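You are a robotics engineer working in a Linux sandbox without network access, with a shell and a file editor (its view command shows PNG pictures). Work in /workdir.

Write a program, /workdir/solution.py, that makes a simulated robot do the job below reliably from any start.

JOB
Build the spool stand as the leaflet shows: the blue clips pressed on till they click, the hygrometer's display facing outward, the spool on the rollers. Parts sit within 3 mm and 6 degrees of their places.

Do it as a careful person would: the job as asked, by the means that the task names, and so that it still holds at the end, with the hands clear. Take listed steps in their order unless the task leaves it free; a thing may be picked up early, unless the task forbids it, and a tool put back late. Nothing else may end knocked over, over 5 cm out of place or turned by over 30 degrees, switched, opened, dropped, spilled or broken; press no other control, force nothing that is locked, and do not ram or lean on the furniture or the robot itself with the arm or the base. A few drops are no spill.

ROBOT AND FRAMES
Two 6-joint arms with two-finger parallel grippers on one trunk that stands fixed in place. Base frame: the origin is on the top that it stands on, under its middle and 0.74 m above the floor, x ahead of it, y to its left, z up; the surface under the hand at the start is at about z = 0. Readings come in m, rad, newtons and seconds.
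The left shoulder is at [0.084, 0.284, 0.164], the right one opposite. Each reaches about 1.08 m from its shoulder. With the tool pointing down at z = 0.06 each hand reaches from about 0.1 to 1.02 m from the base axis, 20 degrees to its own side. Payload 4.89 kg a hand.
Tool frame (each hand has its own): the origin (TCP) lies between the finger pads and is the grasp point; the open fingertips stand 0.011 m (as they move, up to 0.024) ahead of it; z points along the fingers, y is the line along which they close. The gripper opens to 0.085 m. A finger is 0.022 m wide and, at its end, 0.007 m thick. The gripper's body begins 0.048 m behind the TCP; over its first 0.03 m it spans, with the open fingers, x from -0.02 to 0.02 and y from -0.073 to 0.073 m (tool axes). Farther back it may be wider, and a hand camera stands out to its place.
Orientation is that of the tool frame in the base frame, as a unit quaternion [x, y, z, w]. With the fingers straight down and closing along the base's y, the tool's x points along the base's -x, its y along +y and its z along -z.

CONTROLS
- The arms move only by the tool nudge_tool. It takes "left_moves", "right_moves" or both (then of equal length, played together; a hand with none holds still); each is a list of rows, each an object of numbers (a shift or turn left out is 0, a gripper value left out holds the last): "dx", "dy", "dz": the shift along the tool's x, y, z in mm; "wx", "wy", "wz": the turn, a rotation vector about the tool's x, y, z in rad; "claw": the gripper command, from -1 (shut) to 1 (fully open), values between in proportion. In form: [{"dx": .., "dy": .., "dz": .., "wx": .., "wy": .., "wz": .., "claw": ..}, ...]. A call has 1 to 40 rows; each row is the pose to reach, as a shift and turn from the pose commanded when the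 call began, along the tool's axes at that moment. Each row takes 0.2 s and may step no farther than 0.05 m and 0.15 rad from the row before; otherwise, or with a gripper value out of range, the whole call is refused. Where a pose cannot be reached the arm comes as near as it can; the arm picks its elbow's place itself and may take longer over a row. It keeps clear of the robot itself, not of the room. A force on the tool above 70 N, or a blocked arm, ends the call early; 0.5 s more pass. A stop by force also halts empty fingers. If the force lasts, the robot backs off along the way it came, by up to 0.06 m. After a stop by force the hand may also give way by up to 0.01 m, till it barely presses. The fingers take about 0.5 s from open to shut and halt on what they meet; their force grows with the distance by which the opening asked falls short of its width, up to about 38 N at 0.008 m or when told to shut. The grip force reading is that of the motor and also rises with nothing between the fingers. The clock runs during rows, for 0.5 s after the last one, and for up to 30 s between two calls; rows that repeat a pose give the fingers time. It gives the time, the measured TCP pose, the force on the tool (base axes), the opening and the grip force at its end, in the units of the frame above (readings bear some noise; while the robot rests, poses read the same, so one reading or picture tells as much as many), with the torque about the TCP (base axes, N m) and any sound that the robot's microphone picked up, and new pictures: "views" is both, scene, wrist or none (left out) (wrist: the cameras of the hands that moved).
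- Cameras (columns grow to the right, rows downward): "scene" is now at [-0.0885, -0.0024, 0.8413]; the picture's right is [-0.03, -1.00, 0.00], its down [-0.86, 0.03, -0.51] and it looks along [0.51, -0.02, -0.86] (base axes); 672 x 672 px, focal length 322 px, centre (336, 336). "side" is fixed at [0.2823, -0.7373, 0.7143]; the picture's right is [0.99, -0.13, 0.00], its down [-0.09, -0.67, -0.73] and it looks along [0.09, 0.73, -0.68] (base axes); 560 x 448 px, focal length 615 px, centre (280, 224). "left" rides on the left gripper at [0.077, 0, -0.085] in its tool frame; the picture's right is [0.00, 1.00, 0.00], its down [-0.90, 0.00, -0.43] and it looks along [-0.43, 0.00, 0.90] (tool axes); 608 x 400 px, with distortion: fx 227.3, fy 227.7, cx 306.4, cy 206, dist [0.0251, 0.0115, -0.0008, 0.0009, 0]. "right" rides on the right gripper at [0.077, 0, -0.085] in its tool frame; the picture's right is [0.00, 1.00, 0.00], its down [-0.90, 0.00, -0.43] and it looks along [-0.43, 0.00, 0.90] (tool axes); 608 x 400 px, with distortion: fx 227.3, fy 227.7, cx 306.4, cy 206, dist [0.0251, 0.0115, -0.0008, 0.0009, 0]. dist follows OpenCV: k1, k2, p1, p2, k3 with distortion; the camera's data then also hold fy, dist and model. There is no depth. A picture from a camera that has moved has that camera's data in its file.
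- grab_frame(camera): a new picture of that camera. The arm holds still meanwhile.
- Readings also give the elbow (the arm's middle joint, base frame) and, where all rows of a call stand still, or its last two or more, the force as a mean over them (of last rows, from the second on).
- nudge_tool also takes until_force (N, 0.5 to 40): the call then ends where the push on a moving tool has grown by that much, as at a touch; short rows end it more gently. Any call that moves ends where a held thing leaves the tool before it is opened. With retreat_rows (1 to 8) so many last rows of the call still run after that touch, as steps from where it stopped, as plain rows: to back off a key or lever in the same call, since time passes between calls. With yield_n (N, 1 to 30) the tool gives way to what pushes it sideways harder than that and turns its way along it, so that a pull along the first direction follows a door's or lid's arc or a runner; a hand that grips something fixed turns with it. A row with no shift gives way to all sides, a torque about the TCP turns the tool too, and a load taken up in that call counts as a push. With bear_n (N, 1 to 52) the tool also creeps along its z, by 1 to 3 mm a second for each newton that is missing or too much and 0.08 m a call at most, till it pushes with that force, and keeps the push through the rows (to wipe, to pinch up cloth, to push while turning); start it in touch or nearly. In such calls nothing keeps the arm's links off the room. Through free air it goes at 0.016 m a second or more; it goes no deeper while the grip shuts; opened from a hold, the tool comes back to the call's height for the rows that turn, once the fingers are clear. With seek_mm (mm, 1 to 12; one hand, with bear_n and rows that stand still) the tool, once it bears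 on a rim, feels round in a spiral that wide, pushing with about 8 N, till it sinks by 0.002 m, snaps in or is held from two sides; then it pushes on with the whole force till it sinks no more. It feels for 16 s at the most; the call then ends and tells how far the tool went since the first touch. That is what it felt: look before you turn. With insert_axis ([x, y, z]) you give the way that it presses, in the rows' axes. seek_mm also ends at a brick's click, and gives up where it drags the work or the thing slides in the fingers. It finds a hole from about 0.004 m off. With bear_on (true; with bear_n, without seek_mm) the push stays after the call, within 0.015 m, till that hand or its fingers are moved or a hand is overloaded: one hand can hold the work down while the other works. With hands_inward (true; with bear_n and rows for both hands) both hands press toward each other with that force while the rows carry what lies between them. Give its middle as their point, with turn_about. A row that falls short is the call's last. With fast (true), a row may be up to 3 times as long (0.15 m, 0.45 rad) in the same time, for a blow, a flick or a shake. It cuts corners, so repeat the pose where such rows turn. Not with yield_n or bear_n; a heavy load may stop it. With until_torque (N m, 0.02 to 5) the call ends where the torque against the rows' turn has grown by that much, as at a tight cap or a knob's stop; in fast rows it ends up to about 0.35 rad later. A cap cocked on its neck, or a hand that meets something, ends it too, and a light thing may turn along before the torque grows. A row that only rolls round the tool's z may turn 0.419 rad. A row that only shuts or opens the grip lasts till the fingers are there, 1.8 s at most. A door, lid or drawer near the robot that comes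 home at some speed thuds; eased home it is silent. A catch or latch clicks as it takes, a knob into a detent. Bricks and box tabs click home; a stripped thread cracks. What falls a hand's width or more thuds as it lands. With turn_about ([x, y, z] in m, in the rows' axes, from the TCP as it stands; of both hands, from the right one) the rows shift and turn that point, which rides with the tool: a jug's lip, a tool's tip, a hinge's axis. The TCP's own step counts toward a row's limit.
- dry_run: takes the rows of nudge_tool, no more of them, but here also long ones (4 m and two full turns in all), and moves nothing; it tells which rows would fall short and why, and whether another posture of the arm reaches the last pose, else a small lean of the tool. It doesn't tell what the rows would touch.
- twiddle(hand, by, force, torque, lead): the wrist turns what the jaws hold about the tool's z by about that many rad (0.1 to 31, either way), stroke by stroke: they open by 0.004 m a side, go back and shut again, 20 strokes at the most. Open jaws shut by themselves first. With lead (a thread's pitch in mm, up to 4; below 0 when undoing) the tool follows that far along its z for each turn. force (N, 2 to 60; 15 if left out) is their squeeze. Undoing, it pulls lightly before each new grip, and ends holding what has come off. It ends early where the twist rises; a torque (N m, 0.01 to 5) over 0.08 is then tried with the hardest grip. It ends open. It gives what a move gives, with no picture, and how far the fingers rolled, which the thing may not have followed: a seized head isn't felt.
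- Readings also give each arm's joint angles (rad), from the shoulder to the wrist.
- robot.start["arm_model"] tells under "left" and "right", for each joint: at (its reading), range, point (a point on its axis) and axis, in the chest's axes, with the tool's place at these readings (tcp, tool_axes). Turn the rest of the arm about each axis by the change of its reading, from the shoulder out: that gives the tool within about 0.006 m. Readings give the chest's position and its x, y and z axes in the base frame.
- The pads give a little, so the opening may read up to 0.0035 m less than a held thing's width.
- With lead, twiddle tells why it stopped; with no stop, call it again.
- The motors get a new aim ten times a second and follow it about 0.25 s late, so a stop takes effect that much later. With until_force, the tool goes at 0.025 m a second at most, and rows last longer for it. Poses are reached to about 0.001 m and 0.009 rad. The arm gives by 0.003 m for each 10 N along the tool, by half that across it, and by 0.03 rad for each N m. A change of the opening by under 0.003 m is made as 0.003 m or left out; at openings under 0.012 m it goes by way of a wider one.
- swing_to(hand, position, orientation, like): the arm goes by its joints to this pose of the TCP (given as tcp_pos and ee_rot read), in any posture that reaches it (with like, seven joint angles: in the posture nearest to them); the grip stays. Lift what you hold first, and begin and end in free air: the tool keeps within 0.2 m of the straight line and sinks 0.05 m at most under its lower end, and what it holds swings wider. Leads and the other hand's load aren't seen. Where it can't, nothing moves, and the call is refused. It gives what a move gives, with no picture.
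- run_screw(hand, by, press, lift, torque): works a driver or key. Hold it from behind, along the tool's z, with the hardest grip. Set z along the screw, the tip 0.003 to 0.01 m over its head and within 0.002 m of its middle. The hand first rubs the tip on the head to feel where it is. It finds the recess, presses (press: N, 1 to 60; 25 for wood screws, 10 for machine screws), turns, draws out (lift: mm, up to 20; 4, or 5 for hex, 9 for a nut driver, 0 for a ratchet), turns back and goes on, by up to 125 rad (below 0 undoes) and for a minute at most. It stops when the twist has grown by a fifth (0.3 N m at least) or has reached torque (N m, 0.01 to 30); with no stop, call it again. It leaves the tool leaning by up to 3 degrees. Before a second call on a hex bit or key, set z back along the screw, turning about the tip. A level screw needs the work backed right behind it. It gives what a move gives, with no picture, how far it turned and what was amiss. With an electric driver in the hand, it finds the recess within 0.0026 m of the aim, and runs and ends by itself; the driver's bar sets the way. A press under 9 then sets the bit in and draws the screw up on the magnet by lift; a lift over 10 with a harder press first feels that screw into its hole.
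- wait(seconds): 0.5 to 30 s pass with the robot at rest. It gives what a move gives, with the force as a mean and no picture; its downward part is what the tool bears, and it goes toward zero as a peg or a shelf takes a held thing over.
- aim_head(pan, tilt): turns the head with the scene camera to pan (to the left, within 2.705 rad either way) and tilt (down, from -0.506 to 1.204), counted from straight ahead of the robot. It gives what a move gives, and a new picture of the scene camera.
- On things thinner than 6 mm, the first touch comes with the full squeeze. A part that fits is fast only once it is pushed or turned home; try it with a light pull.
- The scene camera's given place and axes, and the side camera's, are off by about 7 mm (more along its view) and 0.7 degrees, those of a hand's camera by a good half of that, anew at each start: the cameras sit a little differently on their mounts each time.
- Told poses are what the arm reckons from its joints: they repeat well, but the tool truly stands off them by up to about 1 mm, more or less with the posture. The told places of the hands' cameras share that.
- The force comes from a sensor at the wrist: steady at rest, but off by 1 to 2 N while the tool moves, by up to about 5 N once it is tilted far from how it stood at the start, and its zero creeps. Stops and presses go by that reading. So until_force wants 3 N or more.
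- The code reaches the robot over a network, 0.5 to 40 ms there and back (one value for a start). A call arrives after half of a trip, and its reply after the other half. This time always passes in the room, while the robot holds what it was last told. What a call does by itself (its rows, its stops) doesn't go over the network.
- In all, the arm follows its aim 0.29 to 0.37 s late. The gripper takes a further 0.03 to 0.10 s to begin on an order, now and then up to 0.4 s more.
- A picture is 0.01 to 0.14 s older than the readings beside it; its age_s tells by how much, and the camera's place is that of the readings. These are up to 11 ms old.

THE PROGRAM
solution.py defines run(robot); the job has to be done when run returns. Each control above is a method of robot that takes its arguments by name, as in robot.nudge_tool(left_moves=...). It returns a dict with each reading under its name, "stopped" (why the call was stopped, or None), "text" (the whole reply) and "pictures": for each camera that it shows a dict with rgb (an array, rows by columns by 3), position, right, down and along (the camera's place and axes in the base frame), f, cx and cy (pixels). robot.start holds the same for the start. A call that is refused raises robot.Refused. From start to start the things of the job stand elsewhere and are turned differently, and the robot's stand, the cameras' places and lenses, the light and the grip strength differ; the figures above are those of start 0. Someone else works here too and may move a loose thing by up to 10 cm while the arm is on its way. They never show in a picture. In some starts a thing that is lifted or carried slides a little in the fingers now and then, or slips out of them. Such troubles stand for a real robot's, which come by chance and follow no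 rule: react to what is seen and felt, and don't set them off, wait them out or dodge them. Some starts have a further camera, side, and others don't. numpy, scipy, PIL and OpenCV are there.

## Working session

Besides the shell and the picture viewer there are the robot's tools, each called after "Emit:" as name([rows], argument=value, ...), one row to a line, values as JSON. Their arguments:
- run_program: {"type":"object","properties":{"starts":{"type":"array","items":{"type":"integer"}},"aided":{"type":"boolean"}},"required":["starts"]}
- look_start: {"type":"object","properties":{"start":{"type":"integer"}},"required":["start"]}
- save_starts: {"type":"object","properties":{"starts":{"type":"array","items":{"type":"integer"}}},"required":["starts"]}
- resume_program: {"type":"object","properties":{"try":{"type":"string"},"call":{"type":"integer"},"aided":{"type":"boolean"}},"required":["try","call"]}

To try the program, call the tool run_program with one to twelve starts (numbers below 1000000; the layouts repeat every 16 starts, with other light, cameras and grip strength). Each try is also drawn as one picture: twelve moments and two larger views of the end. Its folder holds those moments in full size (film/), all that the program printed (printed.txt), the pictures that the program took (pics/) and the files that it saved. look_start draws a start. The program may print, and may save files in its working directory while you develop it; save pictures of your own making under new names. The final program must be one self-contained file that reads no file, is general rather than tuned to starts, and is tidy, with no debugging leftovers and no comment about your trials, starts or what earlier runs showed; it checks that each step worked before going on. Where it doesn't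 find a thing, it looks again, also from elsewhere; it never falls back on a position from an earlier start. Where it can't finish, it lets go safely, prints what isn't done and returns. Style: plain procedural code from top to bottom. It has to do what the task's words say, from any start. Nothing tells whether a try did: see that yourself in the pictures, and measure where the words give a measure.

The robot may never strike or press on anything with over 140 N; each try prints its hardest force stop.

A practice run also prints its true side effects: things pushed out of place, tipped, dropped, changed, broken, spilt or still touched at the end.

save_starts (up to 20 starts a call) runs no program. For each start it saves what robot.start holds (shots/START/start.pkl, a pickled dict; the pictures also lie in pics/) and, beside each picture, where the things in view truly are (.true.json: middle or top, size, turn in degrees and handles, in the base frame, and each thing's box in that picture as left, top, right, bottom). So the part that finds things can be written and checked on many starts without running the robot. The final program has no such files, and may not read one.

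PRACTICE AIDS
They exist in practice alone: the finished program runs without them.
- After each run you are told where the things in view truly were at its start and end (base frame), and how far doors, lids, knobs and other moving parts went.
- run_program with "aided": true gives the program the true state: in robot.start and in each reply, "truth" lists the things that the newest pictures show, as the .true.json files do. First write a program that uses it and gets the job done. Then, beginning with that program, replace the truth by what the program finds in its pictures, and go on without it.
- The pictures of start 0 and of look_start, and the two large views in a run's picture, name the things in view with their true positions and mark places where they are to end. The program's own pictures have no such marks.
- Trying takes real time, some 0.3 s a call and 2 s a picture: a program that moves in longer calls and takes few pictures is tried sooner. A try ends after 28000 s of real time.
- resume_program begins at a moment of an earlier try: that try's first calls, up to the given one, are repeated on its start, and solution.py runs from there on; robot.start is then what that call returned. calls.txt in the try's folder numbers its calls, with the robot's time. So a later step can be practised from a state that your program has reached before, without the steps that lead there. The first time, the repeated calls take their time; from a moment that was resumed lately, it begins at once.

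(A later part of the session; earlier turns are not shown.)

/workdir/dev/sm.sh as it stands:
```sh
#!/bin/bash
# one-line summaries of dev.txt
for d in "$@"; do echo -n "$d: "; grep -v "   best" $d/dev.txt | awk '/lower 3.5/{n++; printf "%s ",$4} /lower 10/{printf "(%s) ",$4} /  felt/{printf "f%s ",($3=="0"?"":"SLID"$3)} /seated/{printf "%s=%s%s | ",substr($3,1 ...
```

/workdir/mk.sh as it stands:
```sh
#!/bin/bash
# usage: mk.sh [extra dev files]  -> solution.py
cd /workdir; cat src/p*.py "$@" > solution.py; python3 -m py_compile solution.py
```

Emit:
save_starts(starts=[260,261,262,263,264,265,266,267,268,269,270,271,272,273,274,275,276,277,278,279])

```text
shots/260: start.pkl, pics/000_scene.true.json, pics/000_right.true.json, pics/000_left.true.json, pics/000_side.true.json
shots/261: start.pkl, pics/000_scene.true.json, pics/000_right.true.json, pics/000_left.true.json, pics/000_side.true.json
shots/262: start.pkl, pics/000_scene.true.json, pics/000_right.true.json, pics/000_left.true.json, pics/000_side.true.json
shots/263: start.pkl, pics/000_scene.true.json, pics/000_right.true.json, pics/000_left.true.json, pics/000_side.true.json
shots/264: start.pkl, pics/000_scene.true.json, pics/000_right.true.json, pics/000_left.true.json, pics/000_side.true.json
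shots/265: start.pkl, pics/000_scene.true.json, pics/000_right.true.json, pics/000_left.true.json, pics/000_side.true.json
shots/266: start.pkl, pics/000_scene.true.json, pics/000_right.true.json, pics/000_left.true.json, pics/000_side.true.json
shots/267: start.pkl, pics/000_scene.true.json, pics/000_right.true.json, pics/000_left.true.json, pics/000_side.true.json
shots/268: start.pkl, pics/000_scene.true.json, pics/000_right.true.json, pics/000_left.true.json, pics/000_side.true.json
shots/269: start.pkl, pics/000_scene.true.json, pics/000_right.true.json, pics/000_left.true.json, pics/000_side.true.json
shots/270: start.pkl, pics/000_scene.true.json, pics/000_right.true.json, pics/000_left.true.json, pics/000_side.true.json
shots/271: start.pkl, pics/000_scene.true.json, pics/000_right.true.json, pics/000_left.true.json, pics/000_side.true.json
shots/272: start.pkl, pics/000_scene.true.json, pics/000_right.true.json, pics/000_left.true.json, pics/000_side.true.json
shots/273: start.pkl, pics/000_scene.true.json, pics/000_right.true.json, pics/000_left.true.json, pics/000_side.true.json
shots/274: start.pkl, pics/000_scene.true.json, pics/000_right.true.json, pics/000_left.true.json, pics/000_side.true.json
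shots/275: start.pkl, pics/000_scene.true.json, pics/000_right.true.json, pics/000_left.true.json, pics/000_side.true.json
shots/276: start.pkl, pics/000_scene.true.json, pics/000_right.true.json, pics/000_left.true.json, pics/000_side.true.json
shots/277: start.pkl, pics/000_scene.true.json, pics/000_right.true.json, pics/000_left.true.json, pics/000_side.true.json
shots/278: start.pkl, pics/000_scene.true.json, pics/000_right.true.json, pics/000_left.true.json, pics/000_side.true.json
shots/279: start.pkl, pics/000_scene.true.json, pics/000_right.true.json, pics/000_left.true.json, pics/000_side.true.json
```

```bash
cd /workdir && cat > dev/light.py <<'E'
import glob,cv2,numpy as np
def stats(f):
    im=cv2.imread(f)[...,::-1].astype(np.float32); g=cv2.GaussianBlur(im,(0,0),1.5); L=np.log(g+4)
    r,b,l=L[...,0]-L[...,1],L[...,2]-L[...,1],L.mean(2)
    w=(r-b>0.3)&(r<0.35)&(l>np.median(l)-0.1)
    if w.sum()<3000: return None
    grey=im.mean(2); hf=grey-cv2.GaussianBlur(grey,(0,0),1)
    m=cv2.GaussianBlur(grey,(0,0),1); s1=np.hypot(cv2.Sobel(grey,-1,1,0),cv2.Sobel(grey,-1,0,1)); s2=np.hypot(cv2.Sobel(m,-1,1,0),cv2.Sobel(m,-1,0,1))
    e=s2>np.percentile(s2,99.3)
    return [np.median(l[w]),np.median(r[w]),np.median(b[w]),np.median(abs(hf[w]))/np.median(grey[w])*100,s1[e].mean()/s2[e].mean()]
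def table(ds):
    o={}
    for n,d in ds.items():
        for h in ('left','right'):
            s=stats(f'{d}/pics/000_{h}.png')
            if s: o[n,h[0]]=s
    return o
A=table({int(d.split('start')[1]):d for d in sorted(glob.glob('runs/0[2-9]*_start*')) if glob.glob(d+'/pics/000_left.png') and int(d[5:8])>=23})
B=table({int(d[6:]):d for d in glob.glob('shots/2??')})
a=np.array(list(A.values())); b=np.array(list(B.values())); K=list(B)
for i,n in enumerate(('light','red','blue','noise','sharp')):
    o=np.argsort(b[:,i]); f=lambda j:f'{K[j][0]}{K[j][1]}={b[j,i]:.2f}'
    print(n,'run so far',np.percentile(a[:,i],[0,5,50,95,100]).round(2),'| low',*map(f,o[:3]),'| high',*map(f,o[-3:]))
print('109',np.round(A[109,'r'],2))
E
python3 dev/light.py
```

```text
light run so far [4.61 4.78 4.96 5.12 5.23] | low 208r=4.56 246l=4.69 254r=4.71 | high 219l=5.21 204l=5.21 271l=5.22
red run so far [0.07 0.09 0.14 0.19 0.32] | low 216l=0.07 213l=0.08 259r=0.08 | high 254r=0.21 200l=0.22 245r=0.28
blue run so far [-0.4  -0.36 -0.29 -0.23 -0.22] | low 245r=-0.40 264r=-0.39 208r=-0.37 | high 222l=-0.23 205l=-0.22 205r=-0.21
noise run so far [0.3  0.34 0.52 0.87 1.02] | low 267r=0.27 224l=0.32 228l=0.34 | high 221l=0.97 246r=1.00 208r=1.27
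sharp run so far [1.24 1.27 1.42 1.56 1.62] | low 222r=1.22 240l=1.23 258r=1.24 | high 270l=1.61 276r=1.61 222l=1.61
109 [ 4.89  0.18 -0.38  0.5   1.46]
```

```bash
cd /workdir; ./mk.sh dev/wrap.py
```

```text
(no output)
```

Emit:
run_program(starts=[109,208,245,246,264,222,254,271])

```text
start 109: the program ran to its end; ended at 1186 s after 613 calls; force stops 0; side effects: none; picture: runs/053_start109/film.png
truly, at the start (base frame, m): stand base middle [0.336, -0.035, 0.008], turned -9.0 degrees; orange side frame middle [0.417, 0.205, 0.033], turned -90.0 degrees; white roller middle [0.347, 0.244, 0.026], turned -90.0 degrees; orange side frame middle [0.463, 0.205, 0.033], turned -90.0 degrees; white roller middle [0.347, 0.164, 0.026], turned -90.0 degrees; green desiccant pod middle [0.27, -0.21, 0.022], turned 50.0 degrees; black hygrometer middle [0.131, -0.174, 0.019], turned 66.0 degrees; yellow filament eye middle [0.29, -0.432, 0.04], turned -64.0 degrees; small sample spool middle [0.457, -0.287, 0.084], turned -107.0 degrees; blue axle clip middle [0.326, 0.386, 0.006], turned -161.0 degrees; blue axle clip middle [0.16, 0.04, 0.006], turned -174.0 degrees; blue axle clip middle [0.259, 0.381, 0.006], turned 158.0 degrees; blue axle clip middle [0.338, -0.215, 0.006], turned -97.0 degrees; leaflet middle [0.642, -0.165, 0.133], turned -85.0 degrees; parts board middle [0.365, 0.205, 0.009], turned -90.0 degrees; spool rest middle [0.458, -0.285, 0.01], turned -107.0 degrees
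truly, at the end (base frame, m): stand base middle [0.337, -0.035, 0.008], turned -9.0 degrees; orange side frame middle [0.342, -0.002, 0.033], turned 171.0 degrees; white roller middle [0.297, -0.03, 0.048], turned 171.0 degrees; orange side frame middle [0.331, -0.069, 0.033], turned 171.0 degrees; white roller middle [0.376, -0.043, 0.048], turned 171.0 degrees; green desiccant pod middle [0.242, -0.02, 0.028], turned -9.0 degrees; black hygrometer middle [0.421, -0.079, 0.025], turned -9.0 degrees; yellow filament eye middle [0.435, -0.027, 0.04], turned -9.0 degrees; small sample spool middle [0.337, -0.036, 0.116], turned -9.0 degrees; blue axle clip middle [0.292, -0.063, 0.063], turned 170.0 degrees; blue axle clip middle [0.303, 0.005, 0.063], turned 171.0 degrees; blue axle clip middle [0.371, -0.075, 0.063], turned -9.0 degrees; blue axle clip middle [0.382, -0.008, 0.063], turned -9.0 degrees
Trying again: the clip left the fingers
The spool stand is built.

start 208: the program ran to its end; ended at 1039 s after 550 calls; force stops 0; side effects: none; picture: runs/053_start208/film.png
truly, at the start (base frame, m): stand base middle [0.436, -0.057, 0.008], turned 91.0 degrees; orange side frame middle [0.417, 0.205, 0.033], turned -90.0 degrees; white roller middle [0.347, 0.244, 0.026], turned -90.0 degrees; orange side frame middle [0.463, 0.205, 0.033], turned -90.0 degrees; white roller middle [0.347, 0.164, 0.026], turned -90.0 degrees; green desiccant pod middle [0.288, -0.234, 0.022], turned -89.0 degrees; black hygrometer middle [0.484, -0.22, 0.019], turned -113.0 degrees; yellow filament eye middle [0.194, -0.305, 0.04], turned -119.0 degrees; small sample spool middle [0.432, -0.335, 0.084], turned -93.0 degrees; blue axle clip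 middle [0.298, 0.396, 0.006], turned 85.0 degrees; blue axle clip middle [0.398, 0.372, 0.006], turned -22.0 degrees; blue axle clip middle [0.261, -0.024, 0.006], turned 116.0 degrees; blue axle clip middle [0.526, 0.273, 0.006], turned -144.0 degrees; leaflet middle [0.645, 0.013, 0.133], turned -88.0 degrees; spool rest middle [0.432, -0.333, 0.01], turned -93.0 degrees; parts board middle [0.365, 0.205, 0.009], turned -90.0 degrees
truly, at the end (base frame, m): stand base middle [0.436, -0.057, 0.008], turned 91.0 degrees; orange side frame middle [0.402, -0.057, 0.033], turned -89.0 degrees; white roller middle [0.438, -0.097, 0.048], turned -89.0 degrees; orange side frame middle [0.47, -0.056, 0.033], turned -89.0 degrees; white roller middle [0.436, -0.016, 0.048], turned -89.0 degrees; green desiccant pod middle [0.438, -0.152, 0.028], turned -89.0 degrees; black hygrometer middle [0.464, 0.035, 0.025], turned 91.0 degrees; yellow filament eye middle [0.41, 0.039, 0.04], turned -89.0 degrees; small sample spool middle [0.435, -0.056, 0.117], turned -89.0 degrees; blue axle clip middle [0.471, -0.096, 0.063], turned 91.0 degrees; blue axle clip middle [0.469, -0.016, 0.063], turned 91.0 degrees; blue axle clip middle [0.401, -0.017, 0.063], turned 91.0 degrees; blue axle clip middle [0.403, -0.097, 0.063], turned 91.0 degrees; spare part rest middle [0.34, 0.97, 0.011], turned -90.0 degrees
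The spool stand is built.

start 245: the program ran to its end; ended at 1136 s after 622 calls; force stops 0; side effects: none; picture: runs/053_start245/film.png
truly, at the start (base frame, m): stand base middle [0.401, -0.092, 0.008], turned -142.0 degrees; orange side frame middle [0.417, 0.205, 0.033], turned -90.0 degrees; white roller middle [0.347, 0.244, 0.026], turned -90.0 degrees; orange side frame middle [0.463, 0.205, 0.033], turned -90.0 degrees; white roller middle [0.347, 0.164, 0.026], turned -90.0 degrees; green desiccant pod middle [0.21, -0.132, 0.022], turned 119.0 degrees; black hygrometer middle [0.301, -0.401, 0.019], turned -80.0 degrees; yellow filament eye middle [0.18, -0.321, 0.04], turned -111.0 degrees; small sample spool middle [0.393, -0.325, 0.084], turned -69.0 degrees; blue axle clip middle [0.497, 0.185, 0.006], turned -27.0 degrees; blue axle clip middle [0.166, 0.13, 0.006], turned 54.0 degrees; blue axle clip middle [0.254, 0.35, 0.006], turned -90.0 degrees; blue axle clip middle [0.073, 0.245, 0.006], turned -150.0 degrees; leaflet middle [0.663, -0.084, 0.133], turned -89.0 degrees; parts board middle [0.365, 0.205, 0.009], turned -90.0 degrees; spool rest middle [0.392, -0.323, 0.01], turned -69.0 degrees
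truly, at the end (base frame, m): stand base middle [0.401, -0.092, 0.008], turned -142.0 degrees; orange side frame middle [0.421, -0.119, 0.033], turned -142.0 degrees; white roller middle [0.433, -0.067, 0.048], turned -142.0 degrees; orange side frame middle [0.38, -0.065, 0.033], turned -142.0 degrees; white roller middle [0.368, -0.116, 0.048], turned -142.0 degrees; green desiccant pod middle [0.476, -0.033, 0.028], turned -142.0 degrees; black hygrometer middle [0.31, -0.124, 0.025], turned -142.0 degrees; yellow filament eye middle [0.339, -0.169, 0.04], turned -143.0 degrees; small sample spool middle [0.4, -0.091, 0.116], turned 38.0 degrees; blue axle clip middle [0.39, -0.143, 0.063], turned 38.0 degrees; blue axle clip middle [0.453, -0.094, 0.063], turned 38.0 degrees; blue axle clip middle [0.412, -0.04, 0.063], turned 38.0 degrees; blue axle clip middle [0.348, -0.089, 0.063], turned 38.0 degrees
Trying again: the clip has slid in the fingers
Trying again: the pod left the fingers
The spool stand is built.

start 246: the program ran to its end; ended at 1080 s after 575 calls; force stops 0; side effects: none; picture: runs/053_start246/film.png
truly, at the start (base frame, m): stand base middle [0.389, -0.082, 0.008], turned -179.0 degrees; orange side frame middle [0.407, 0.12, 0.033], turned -90.0 degrees; white roller middle [0.337, 0.159, 0.026], turned -90.0 degrees; orange side frame middle [0.453, 0.12, 0.033], turned -90.0 degrees; white roller middle [0.337, 0.079, 0.026], turned -90.0 degrees; green desiccant pod middle [0.167, -0.306, 0.022], turned 91.0 degrees; black hygrometer middle [0.389, -0.205, 0.019], turned -172.0 degrees; yellow filament eye middle [0.277, -0.498, 0.04], turned -91.0 degrees; small sample spool middle [0.337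, -0.354, 0.084], turned -80.0 degrees; blue axle clip middle [0.5, 0.031, 0.006], turned -129.0 degrees; blue axle clip middle [0.13, 0.187, 0.006], turned 43.0 degrees; blue axle clip middle [0.13, 0.283, 0.006], turned -25.0 degrees; blue axle clip middle [0.629, 0.118, 0.006], turned -171.0 degrees; leaflet middle [0.644, -0.131, 0.133], turned -85.0 degrees; spool rest middle [0.337, -0.352, 0.01], turned -80.0 degrees; parts board middle [0.355, 0.12, 0.009], turned -90.0 degrees
truly, at the end (base frame, m): stand base middle [0.389, -0.082, 0.008], turned -179.0 degrees; orange side frame middle [0.39, -0.116, 0.033], turned -179.0 degrees; white roller middle [0.43, -0.081, 0.048], turned -179.0 degrees; orange side frame middle [0.389, -0.048, 0.033], turned -179.0 degrees; white roller middle [0.349, -0.083, 0.048], turned -179.0 degrees; green desiccant pod middle [0.485, -0.079, 0.028], turned 1.0 degrees; black hygrometer middle [0.297, -0.054, 0.025], turned -179.0 degrees; yellow filament eye middle [0.294, -0.109, 0.04], turned 1.0 degrees; small sample spool middle [0.389, -0.083, 0.116], turned 1.0 degrees; blue axle clip middle [0.35, -0.117, 0.063], turned -179.0 degrees; blue axle clip middle [0.43, -0.115, 0.063], turned 1.0 degrees; blue axle clip middle [0.349, -0.049, 0.063], turned 1.0 degrees; blue axle clip middle [0.429, -0.047, 0.063], turned -179.0 degrees; guide rest middle [0.277, -0.498, 0.007], turned -91.0 degrees
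Trying again: the clip has slid in the fingers
The spool stand is built.

start 264: the program ran to its end; ended at 952 s after 532 calls; force stops 0; side effects: none; picture: runs/053_start264/film.png
truly, at the start (base frame, m): stand base middle [0.361, -0.083, 0.008], turned -147.0 degrees; orange side frame middle [0.388, 0.213, 0.033], turned -91.0 degrees; white roller middle [0.318, 0.253, 0.026], turned -91.0 degrees; orange side frame middle [0.434, 0.212, 0.033], turned -91.0 degrees; white roller middle [0.317, 0.173, 0.026], turned -91.0 degrees; green desiccant pod middle [0.262, -0.309, 0.022], turned -153.0 degrees; black hygrometer middle [0.424, -0.437, 0.019], turned 9.0 degrees; yellow filament eye middle [0.234, -0.46, 0.04], turned -69.0 degrees; small sample spool middle [0.446, -0.315, 0.084], turned -79.0 degrees; blue axle clip middle [0.513, 0.146, 0.006], turned 16.0 degrees; blue axle clip middle [0.139, 0.142, 0.006], turned 117.0 degrees; blue axle clip middle [0.282, 0.368, 0.006], turned -111.0 degrees; blue axle clip middle [0.148, -0.03, 0.006], turned -38.0 degrees; spool rest middle [0.445, -0.313, 0.01], turned -79.0 degrees; leaflet middle [0.639, -0.099, 0.133], turned -91.0 degrees; parts board middle [0.336, 0.214, 0.009], turned -91.0 degrees
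truly, at the end (base frame, m): stand base middle [0.361, -0.083, 0.008], turned -147.0 degrees; orange side frame middle [0.379, -0.112, 0.033], turned -147.0 degrees; white roller middle [0.395, -0.062, 0.048], turned -148.0 degrees; orange side frame middle [0.343, -0.054, 0.033], turned -147.0 degrees; white roller middle [0.327, -0.105, 0.048], turned -147.0 degrees; green desiccant pod middle [0.441, -0.031, 0.028], turned -147.0 degrees; black hygrometer middle [0.268, -0.107, 0.025], turned -147.0 degrees; yellow filament eye middle [0.293, -0.155, 0.04], turned 33.0 degrees; small sample spool middle [0.361, -0.083, 0.116], turned 33.0 degrees; blue axle clip middle [0.413, -0.09, 0.063], turned 33.0 degrees; blue axle clip middle [0.309, -0.076, 0.063], turned 33.0 degrees; blue axle clip middle [0.376, -0.032, 0.063], turned -147.0 degrees; blue axle clip middle [0.346, -0.133, 0.063], turned 33.0 degrees; new hot end middle [0.338, 0.97, 0.029], turned -90.0 degrees; spare part rest middle [0.34, 0.97, 0.011], turned -90.0 degrees; guide rest middle [0.234, -0.46, 0.007], turned -69.0 degrees
The spool stand is built.

start 222: the program ran to its end; ended at 1179 s after 620 calls; force stops 0; side effects: none; picture: runs/053_start222/film.png
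truly, at the start (base frame, m): stand base middle [0.373, -0.073, 0.008], turned -106.0 degrees; orange side frame middle [0.358, 0.222, 0.033], turned -94.0 degrees; white roller middle [0.29, 0.265, 0.026], turned -94.0 degrees; orange side frame middle [0.404, 0.219, 0.033], turned -94.0 degrees; white roller middle [0.286, 0.186, 0.026], turned -94.0 degrees; green desiccant pod middle [0.238, -0.159, 0.022], turned 101.0 degrees; black hygrometer middle [0.34, -0.49, 0.019], turned 158.0 degrees; yellow filament eye middle [0.207, -0.35, 0.04], turned -102.0 degrees; small sample spool middle [0.453, -0.32, 0.084], turned -69.0 degrees; blue axle clip middle [0.152, -0.069, 0.006], turned 30.0 degrees; blue axle clip middle [0.327, 0.384, 0.006], turned -129.0 degrees; blue axle clip middle [0.211, 0.038, 0.006], turned 11.0 degrees; blue axle clip middle [0.16, -0.136, 0.006], turned -21.0 degrees; leaflet middle [0.64, -0.013, 0.133], turned -97.0 degrees; spool rest middle [0.453, -0.318, 0.01], turned -69.0 degrees; guide rest middle [0.207, -0.35, 0.007], turned -102.0 degrees
truly, at the end (base frame, m): stand base middle [0.373, -0.072, 0.008], turned -106.0 degrees; orange side frame middle [0.341, -0.063, 0.033], turned -106.0 degrees; white roller middle [0.385, -0.034, 0.048], turned -106.0 degrees; orange side frame middle [0.406, -0.082, 0.033], turned -106.0 degrees; white roller middle [0.362, -0.111, 0.048], turned -106.0 degrees; green desiccant pod middle [0.4, 0.02, 0.028], turned 74.0 degrees; black hygrometer middle [0.319, -0.151, 0.025], turned -106.0 degrees; yellow filament eye middle [0.369, -0.171, 0.04], turned -106.0 degrees; small sample spool middle [0.373, -0.072, 0.116], turned -106.0 degrees; blue axle clip middle [0.417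, -0.044, 0.063], turned 74.0 degrees; blue axle clip middle [0.33, -0.101, 0.063], turned 74.0 degrees; blue axle clip middle [0.395, -0.12, 0.063], turned 74.0 degrees; blue axle clip middle [0.352, -0.024, 0.063], turned 74.0 degrees; new hot end middle [0.338, 0.97, 0.029], turned -90.0 degrees; spare part rest middle [0.34, 0.97, 0.011], turned -90.0 degrees
Trying again: the clip has slid in the fingers
Trying again: the clip left the fingers
The spool stand is built.

start 254: the program ran to its end; ended at 1147 s after 611 calls; force stops 0; side effects: none; picture: runs/053_start254/film.png
truly, at the start (base frame, m): stand base middle [0.373, -0.072, 0.008], turned -106.0 degrees; orange side frame middle [0.358, 0.222, 0.033], turned -94.0 degrees; white roller middle [0.29, 0.266, 0.026], turned -94.0 degrees; orange side frame middle [0.404, 0.219, 0.033], turned -94.0 degrees; white roller middle [0.285, 0.186, 0.026], turned -94.0 degrees; green desiccant pod middle [0.238, -0.159, 0.022], turned 101.0 degrees; black hygrometer middle [0.34, -0.49, 0.019], turned 158.0 degrees; yellow filament eye middle [0.207, -0.349, 0.04], turned -102.0 degrees; small sample spool middle [0.454, -0.32, 0.084], turned -69.0 degrees; blue axle clip middle [0.152, -0.069, 0.006], turned 30.0 degrees; blue axle clip middle [0.327, 0.384, 0.006], turned -129.0 degrees; blue axle clip middle [0.211, 0.038, 0.006], turned 11.0 degrees; blue axle clip middle [0.16, -0.136, 0.006], turned -21.0 degrees; leaflet middle [0.64, -0.013, 0.133], turned -97.0 degrees; spool rest middle [0.453, -0.318, 0.01], turned -69.0 degrees
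truly, at the end (base frame, m): stand base middle [0.373, -0.072, 0.008], turned -106.0 degrees; orange side frame middle [0.34, -0.063, 0.033], turned -106.0 degrees; white roller middle [0.385, -0.033, 0.048], turned -106.0 degrees; orange side frame middle [0.406, -0.082, 0.033], turned -106.0 degrees; white roller middle [0.361, -0.111, 0.048], turned 74.0 degrees; green desiccant pod middle [0.4, 0.02, 0.028], turned 74.0 degrees; black hygrometer middle [0.319, -0.151, 0.025], turned -106.0 degrees; yellow filament eye middle [0.369, -0.171, 0.04], turned -106.0 degrees; small sample spool middle [0.373, -0.072, 0.116], turned -106.0 degrees; blue axle clip middle [0.417, -0.043, 0.063], turned 74.0 degrees; blue axle clip middle [0.329, -0.101, 0.063], turned 74.0 degrees; blue axle clip middle [0.394, -0.12, 0.063], turned 74.0 degrees; blue axle clip middle [0.352, -0.024, 0.063], turned 74.0 degrees; new hot end middle [0.337, 0.97, 0.029], turned -90.0 degrees; spare part rest middle [0.34, 0.97, 0.011], turned -90.0 degrees
Trying again: the roller is not where it was
The spool stand is built.

start 271: the program ran to its end; ended at 1090 s after 576 calls; force stops 0; side effects: none; picture: runs/053_start271/film.png
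truly, at the start (base frame, m): stand base middle [0.401, -0.032, 0.008], turned -126.0 degrees; orange side frame middle [0.426, 0.313, 0.033], turned -82.0 degrees; white roller middle [0.351, 0.341, 0.026], turned -82.0 degrees; orange side frame middle [0.472, 0.32, 0.033], turned -82.0 degrees; white roller middle [0.363, 0.262, 0.026], turned -82.0 degrees; green desiccant pod middle [0.189, -0.123, 0.022], turned -120.0 degrees; black hygrometer middle [0.222, -0.066, 0.019], turned -14.0 degrees; yellow filament eye middle [0.235, -0.362, 0.04], turned -94.0 degrees; small sample spool middle [0.404, -0.278, 0.084], turned -91.0 degrees; blue axle clip middle [0.395, 0.125, 0.006], turned -60.0 degrees; blue axle clip middle [0.195, 0.434, 0.006], turned -102.0 degrees; blue axle clip middle [0.225, 0.126, 0.006], turned 71.0 degrees; blue axle clip middle [0.258, 0.044, 0.006], turned -18.0 degrees; leaflet middle [0.641, 0.01, 0.133], turned -87.0 degrees; spool rest middle [0.404, -0.276, 0.01], turned -91.0 degrees; parts board middle [0.375, 0.305, 0.009], turned -82.0 degrees
truly, at the end (base frame, m): stand base middle [0.401, -0.032, 0.008], turned -127.0 degrees; orange side frame middle [0.429, -0.053, 0.033], turned -127.0 degrees; white roller middle [0.426, 0.0, 0.048], turned -127.0 degrees; orange side frame middle [0.374, -0.012, 0.033], turned -127.0 degrees; white roller middle [0.377, -0.065, 0.048], turned -127.0 degrees; green desiccant pod middle [0.459, 0.045, 0.028], turned -127.0 degrees; black hygrometer middle [0.323, -0.087, 0.025], turned -127.0 degrees; yellow filament eye middle [0.363, -0.123, 0.04], turned 53.0 degrees; small sample spool middle [0.401, -0.032, 0.116], turned -127.0 degrees; blue axle clip middle [0.453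, -0.021, 0.063], turned -127.0 degrees; blue axle clip middle [0.398, 0.02, 0.063], turned 54.0 degrees; blue axle clip middle [0.35, -0.044, 0.063], turned 54.0 degrees; blue axle clip middle [0.405, -0.085, 0.063], turned -127.0 degrees
The spool stand is built.
```

```bash
cd /workdir; for d in runs/053_start*; do bash dev/sm.sh $d | cut -c1-330; done; grep -h "calib" runs/053_start109/dev.txt; ./mk.sh; python3 dev/lint.py; grep -c "dev wrapper" solution.py
```

```text
runs/053_start109: 20.8 22.5 fSLID12.5 8.9 10.8 f 8.9 8.5 (0.3) fram=0.84 | -0.0 fram=0.91 | -0.7 roll=0.87 | -0.3 roll=0.85 | 1.5 clip=0.85 | p0.5 | 1.1 clip=0.86 | p0.5 | D 0.0 6.1 6.8 f 5.2 (5.1) 5.4 1.5 clip=0.8 | p0.6 | 
   T@374 clip left the fingers 0.85; D 0.3 5.4 6.8 f 5.6 5.8 5.5 6.6 6.4 1.3 clip=0.92 | p0.7 | -0.7 pod=0.85 | -0.2 hygr=0.85 | -0.2 eye=0.84 | 12.6 (12.6) spoo=0.75 | 
runs/053_start208: -0.1 fram=0.92 | 0.3 fram=0.91 | 0.3 roll=0.85 | -0.0 roll=0.85 | 6.2 7.7 f 6.4 6.2 6.8 6.5 7.0 6.7 7.5 6.7 7.5 7.2 2.3 clip=0.82 | p0.8 | 6.1 7.5 f 6.4 6.8 2.5 (2.4) clip=0.81 | p0.4 | 5.8 6.9 f 6.0 6.1 5.7 6.4 6.2 7.1 7.0 7.2 6.1 1.7 clip=0.91 | p0.6 | 6.6 7.4 f 6.2 6.1 7.0 2.2 clip=0.87 | p0.2 | 8.5 (-0.3) 
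runs/053_start222: -0.1 fram=0.91 | 0.3 fram=0.92 | -0.4 roll=0.87 | -0.4 roll=0.9 | D 0.2 2.2 clip=0.86 | p0.5 | 5.4 10.3 
   T@272 clip has slid in the; 
   T@276 clip left the fingers 0.87; D -0.0 6.0 6.6 f 5.2 (1.1) clip=0.85 | p0.7 | D 0.1 0.2 clip=0.81 | p0.4 | 5.7 7.4 f 5.9 2.2 clip=0.82 | p0.5 | 8.9 9.6 f -0.3 pod=0.8 | 8.9 9.5 f 8.6 (-0.4) hygr=0.73 | 0.3 eye=0.76 | 0.2 spoo=0.81 | 
runs/053_start245: 4.6 (4.6) fram=0.86 | -0.2 fram=0.93 | -0.2 roll=0.85 | 0.0 roll=0.84 | D 1.6 7.0 12.2 
   T@248 clip has slid in the; 2.7 5.3 6.9 f 5.4 5.4 1.5 clip=0.88 | p0.9 | 1.6 clip=0.87 | p0.9 | D 1.3 1.2 clip=0.86 | p0.5 | D 0.3 1.4 clip=0.86 | p0.7 | 
   T@472 pod left the fingers 0.91; -0.4 pod=0.79 | 6.4 (None) hygr=0.78 | 0.9 eye=0.86 | 0.1 spoo=0.85 | 
runs/053_start246: 16.6 17.7 fSLID7.7 -0.2 fram=0.91 | 9.7 9.5 f 9.4 9.7 8.6 (None) fram=0.88 | -0.4 roll=0.8 | -0.1 roll=0.81 | 4.3 (0.8) clip=0.79 | p0.8 | 10.1 10.6 
   T@308 clip has slid in the; 3.5 5.4 6.9 f 1.4 clip=0.83 | p0.5 | 4.9 (1.4) clip=0.78 | p0.6 | 5.0 (0.8) clip=0.84 | p0.5 | -0.3 pod=0.78 | 0.0 hygr=0.83 | 9.2 9.8 f 0.1 eye=0.85 | 0.2 spoo=0.84 | 
runs/053_start254: -0.1 fram=0.89 | -0.0 fram=0.92 | 
   T@182 roller is not where it; -0.1 roll=0.9 | 0.2 roll=0.83 | D 0.1 1.2 clip=0.85 | p0.7 | 1.6 clip=0.84 | p0.5 | D -0.3 1.5 clip=0.81 | p0.9 | 1.6 clip=0.72 | p0.6 | 8.2 (None) pod=0.87 | -0.2 hygr=0.8 | 9.1 10.2 f 9.6 9.2 0.2 eye=0.8 | -0.1 spoo=0.88 | 
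runs/053_start264: -0.1 fram=0.89 | -0.0 fram=0.92 | 0.1 roll=0.83 | -0.3 roll=0.81 | 2.1 clip=0.9 | p0.7 | D 0.3 2.4 clip=0.88 | p1.0 | 1.9 clip=0.85 | p0.9 | D 0.5 1.8 clip=0.89 | p0.6 | -0.8 pod=0.84 | -0.2 hygr=0.8 | 9.6 10.1 f 0.1 eye=0.89 | -0.1 spoo=0.83 | 
runs/053_start271: -0.1 fram=0.9 | 10.0 10.1 f 8.9 8.9 8.7 8.3 (None) fram=0.9 | -0.1 roll=0.84 | -0.1 roll=0.81 | D -0.1 4.8 (0.3) clip=0.83 | p0.8 | 0.7 clip=0.91 | p1.2 | 1.8 clip=0.89 | p1.1 | D 0.2 5.3 (2.0) clip=0.87 | p0.9 | -0.3 pod=0.78 | 8.2 (None) hygr=0.79 | 8.8 10.1 f 0.3 eye=0.81 | 0.2 spoo=0.84 | 
58 calib right True [-4.84  5.86  2.59] [-0.07  0.68  0.09] [0.07 0.04 0.  ] [336.8 -34.8   0.   -9.2  -0.   -0. ]
81 calib left True [ 1.45  1.87 -6.68] [-0.18 -0.36 -0.03] [-0.17  0.14  0.01] [336.8 -34.8   0.   -9.3  -0.   -0. ]
unused def run
undefined set()
dups []
1782 lines; longest 135 over140 0
[]
0
```

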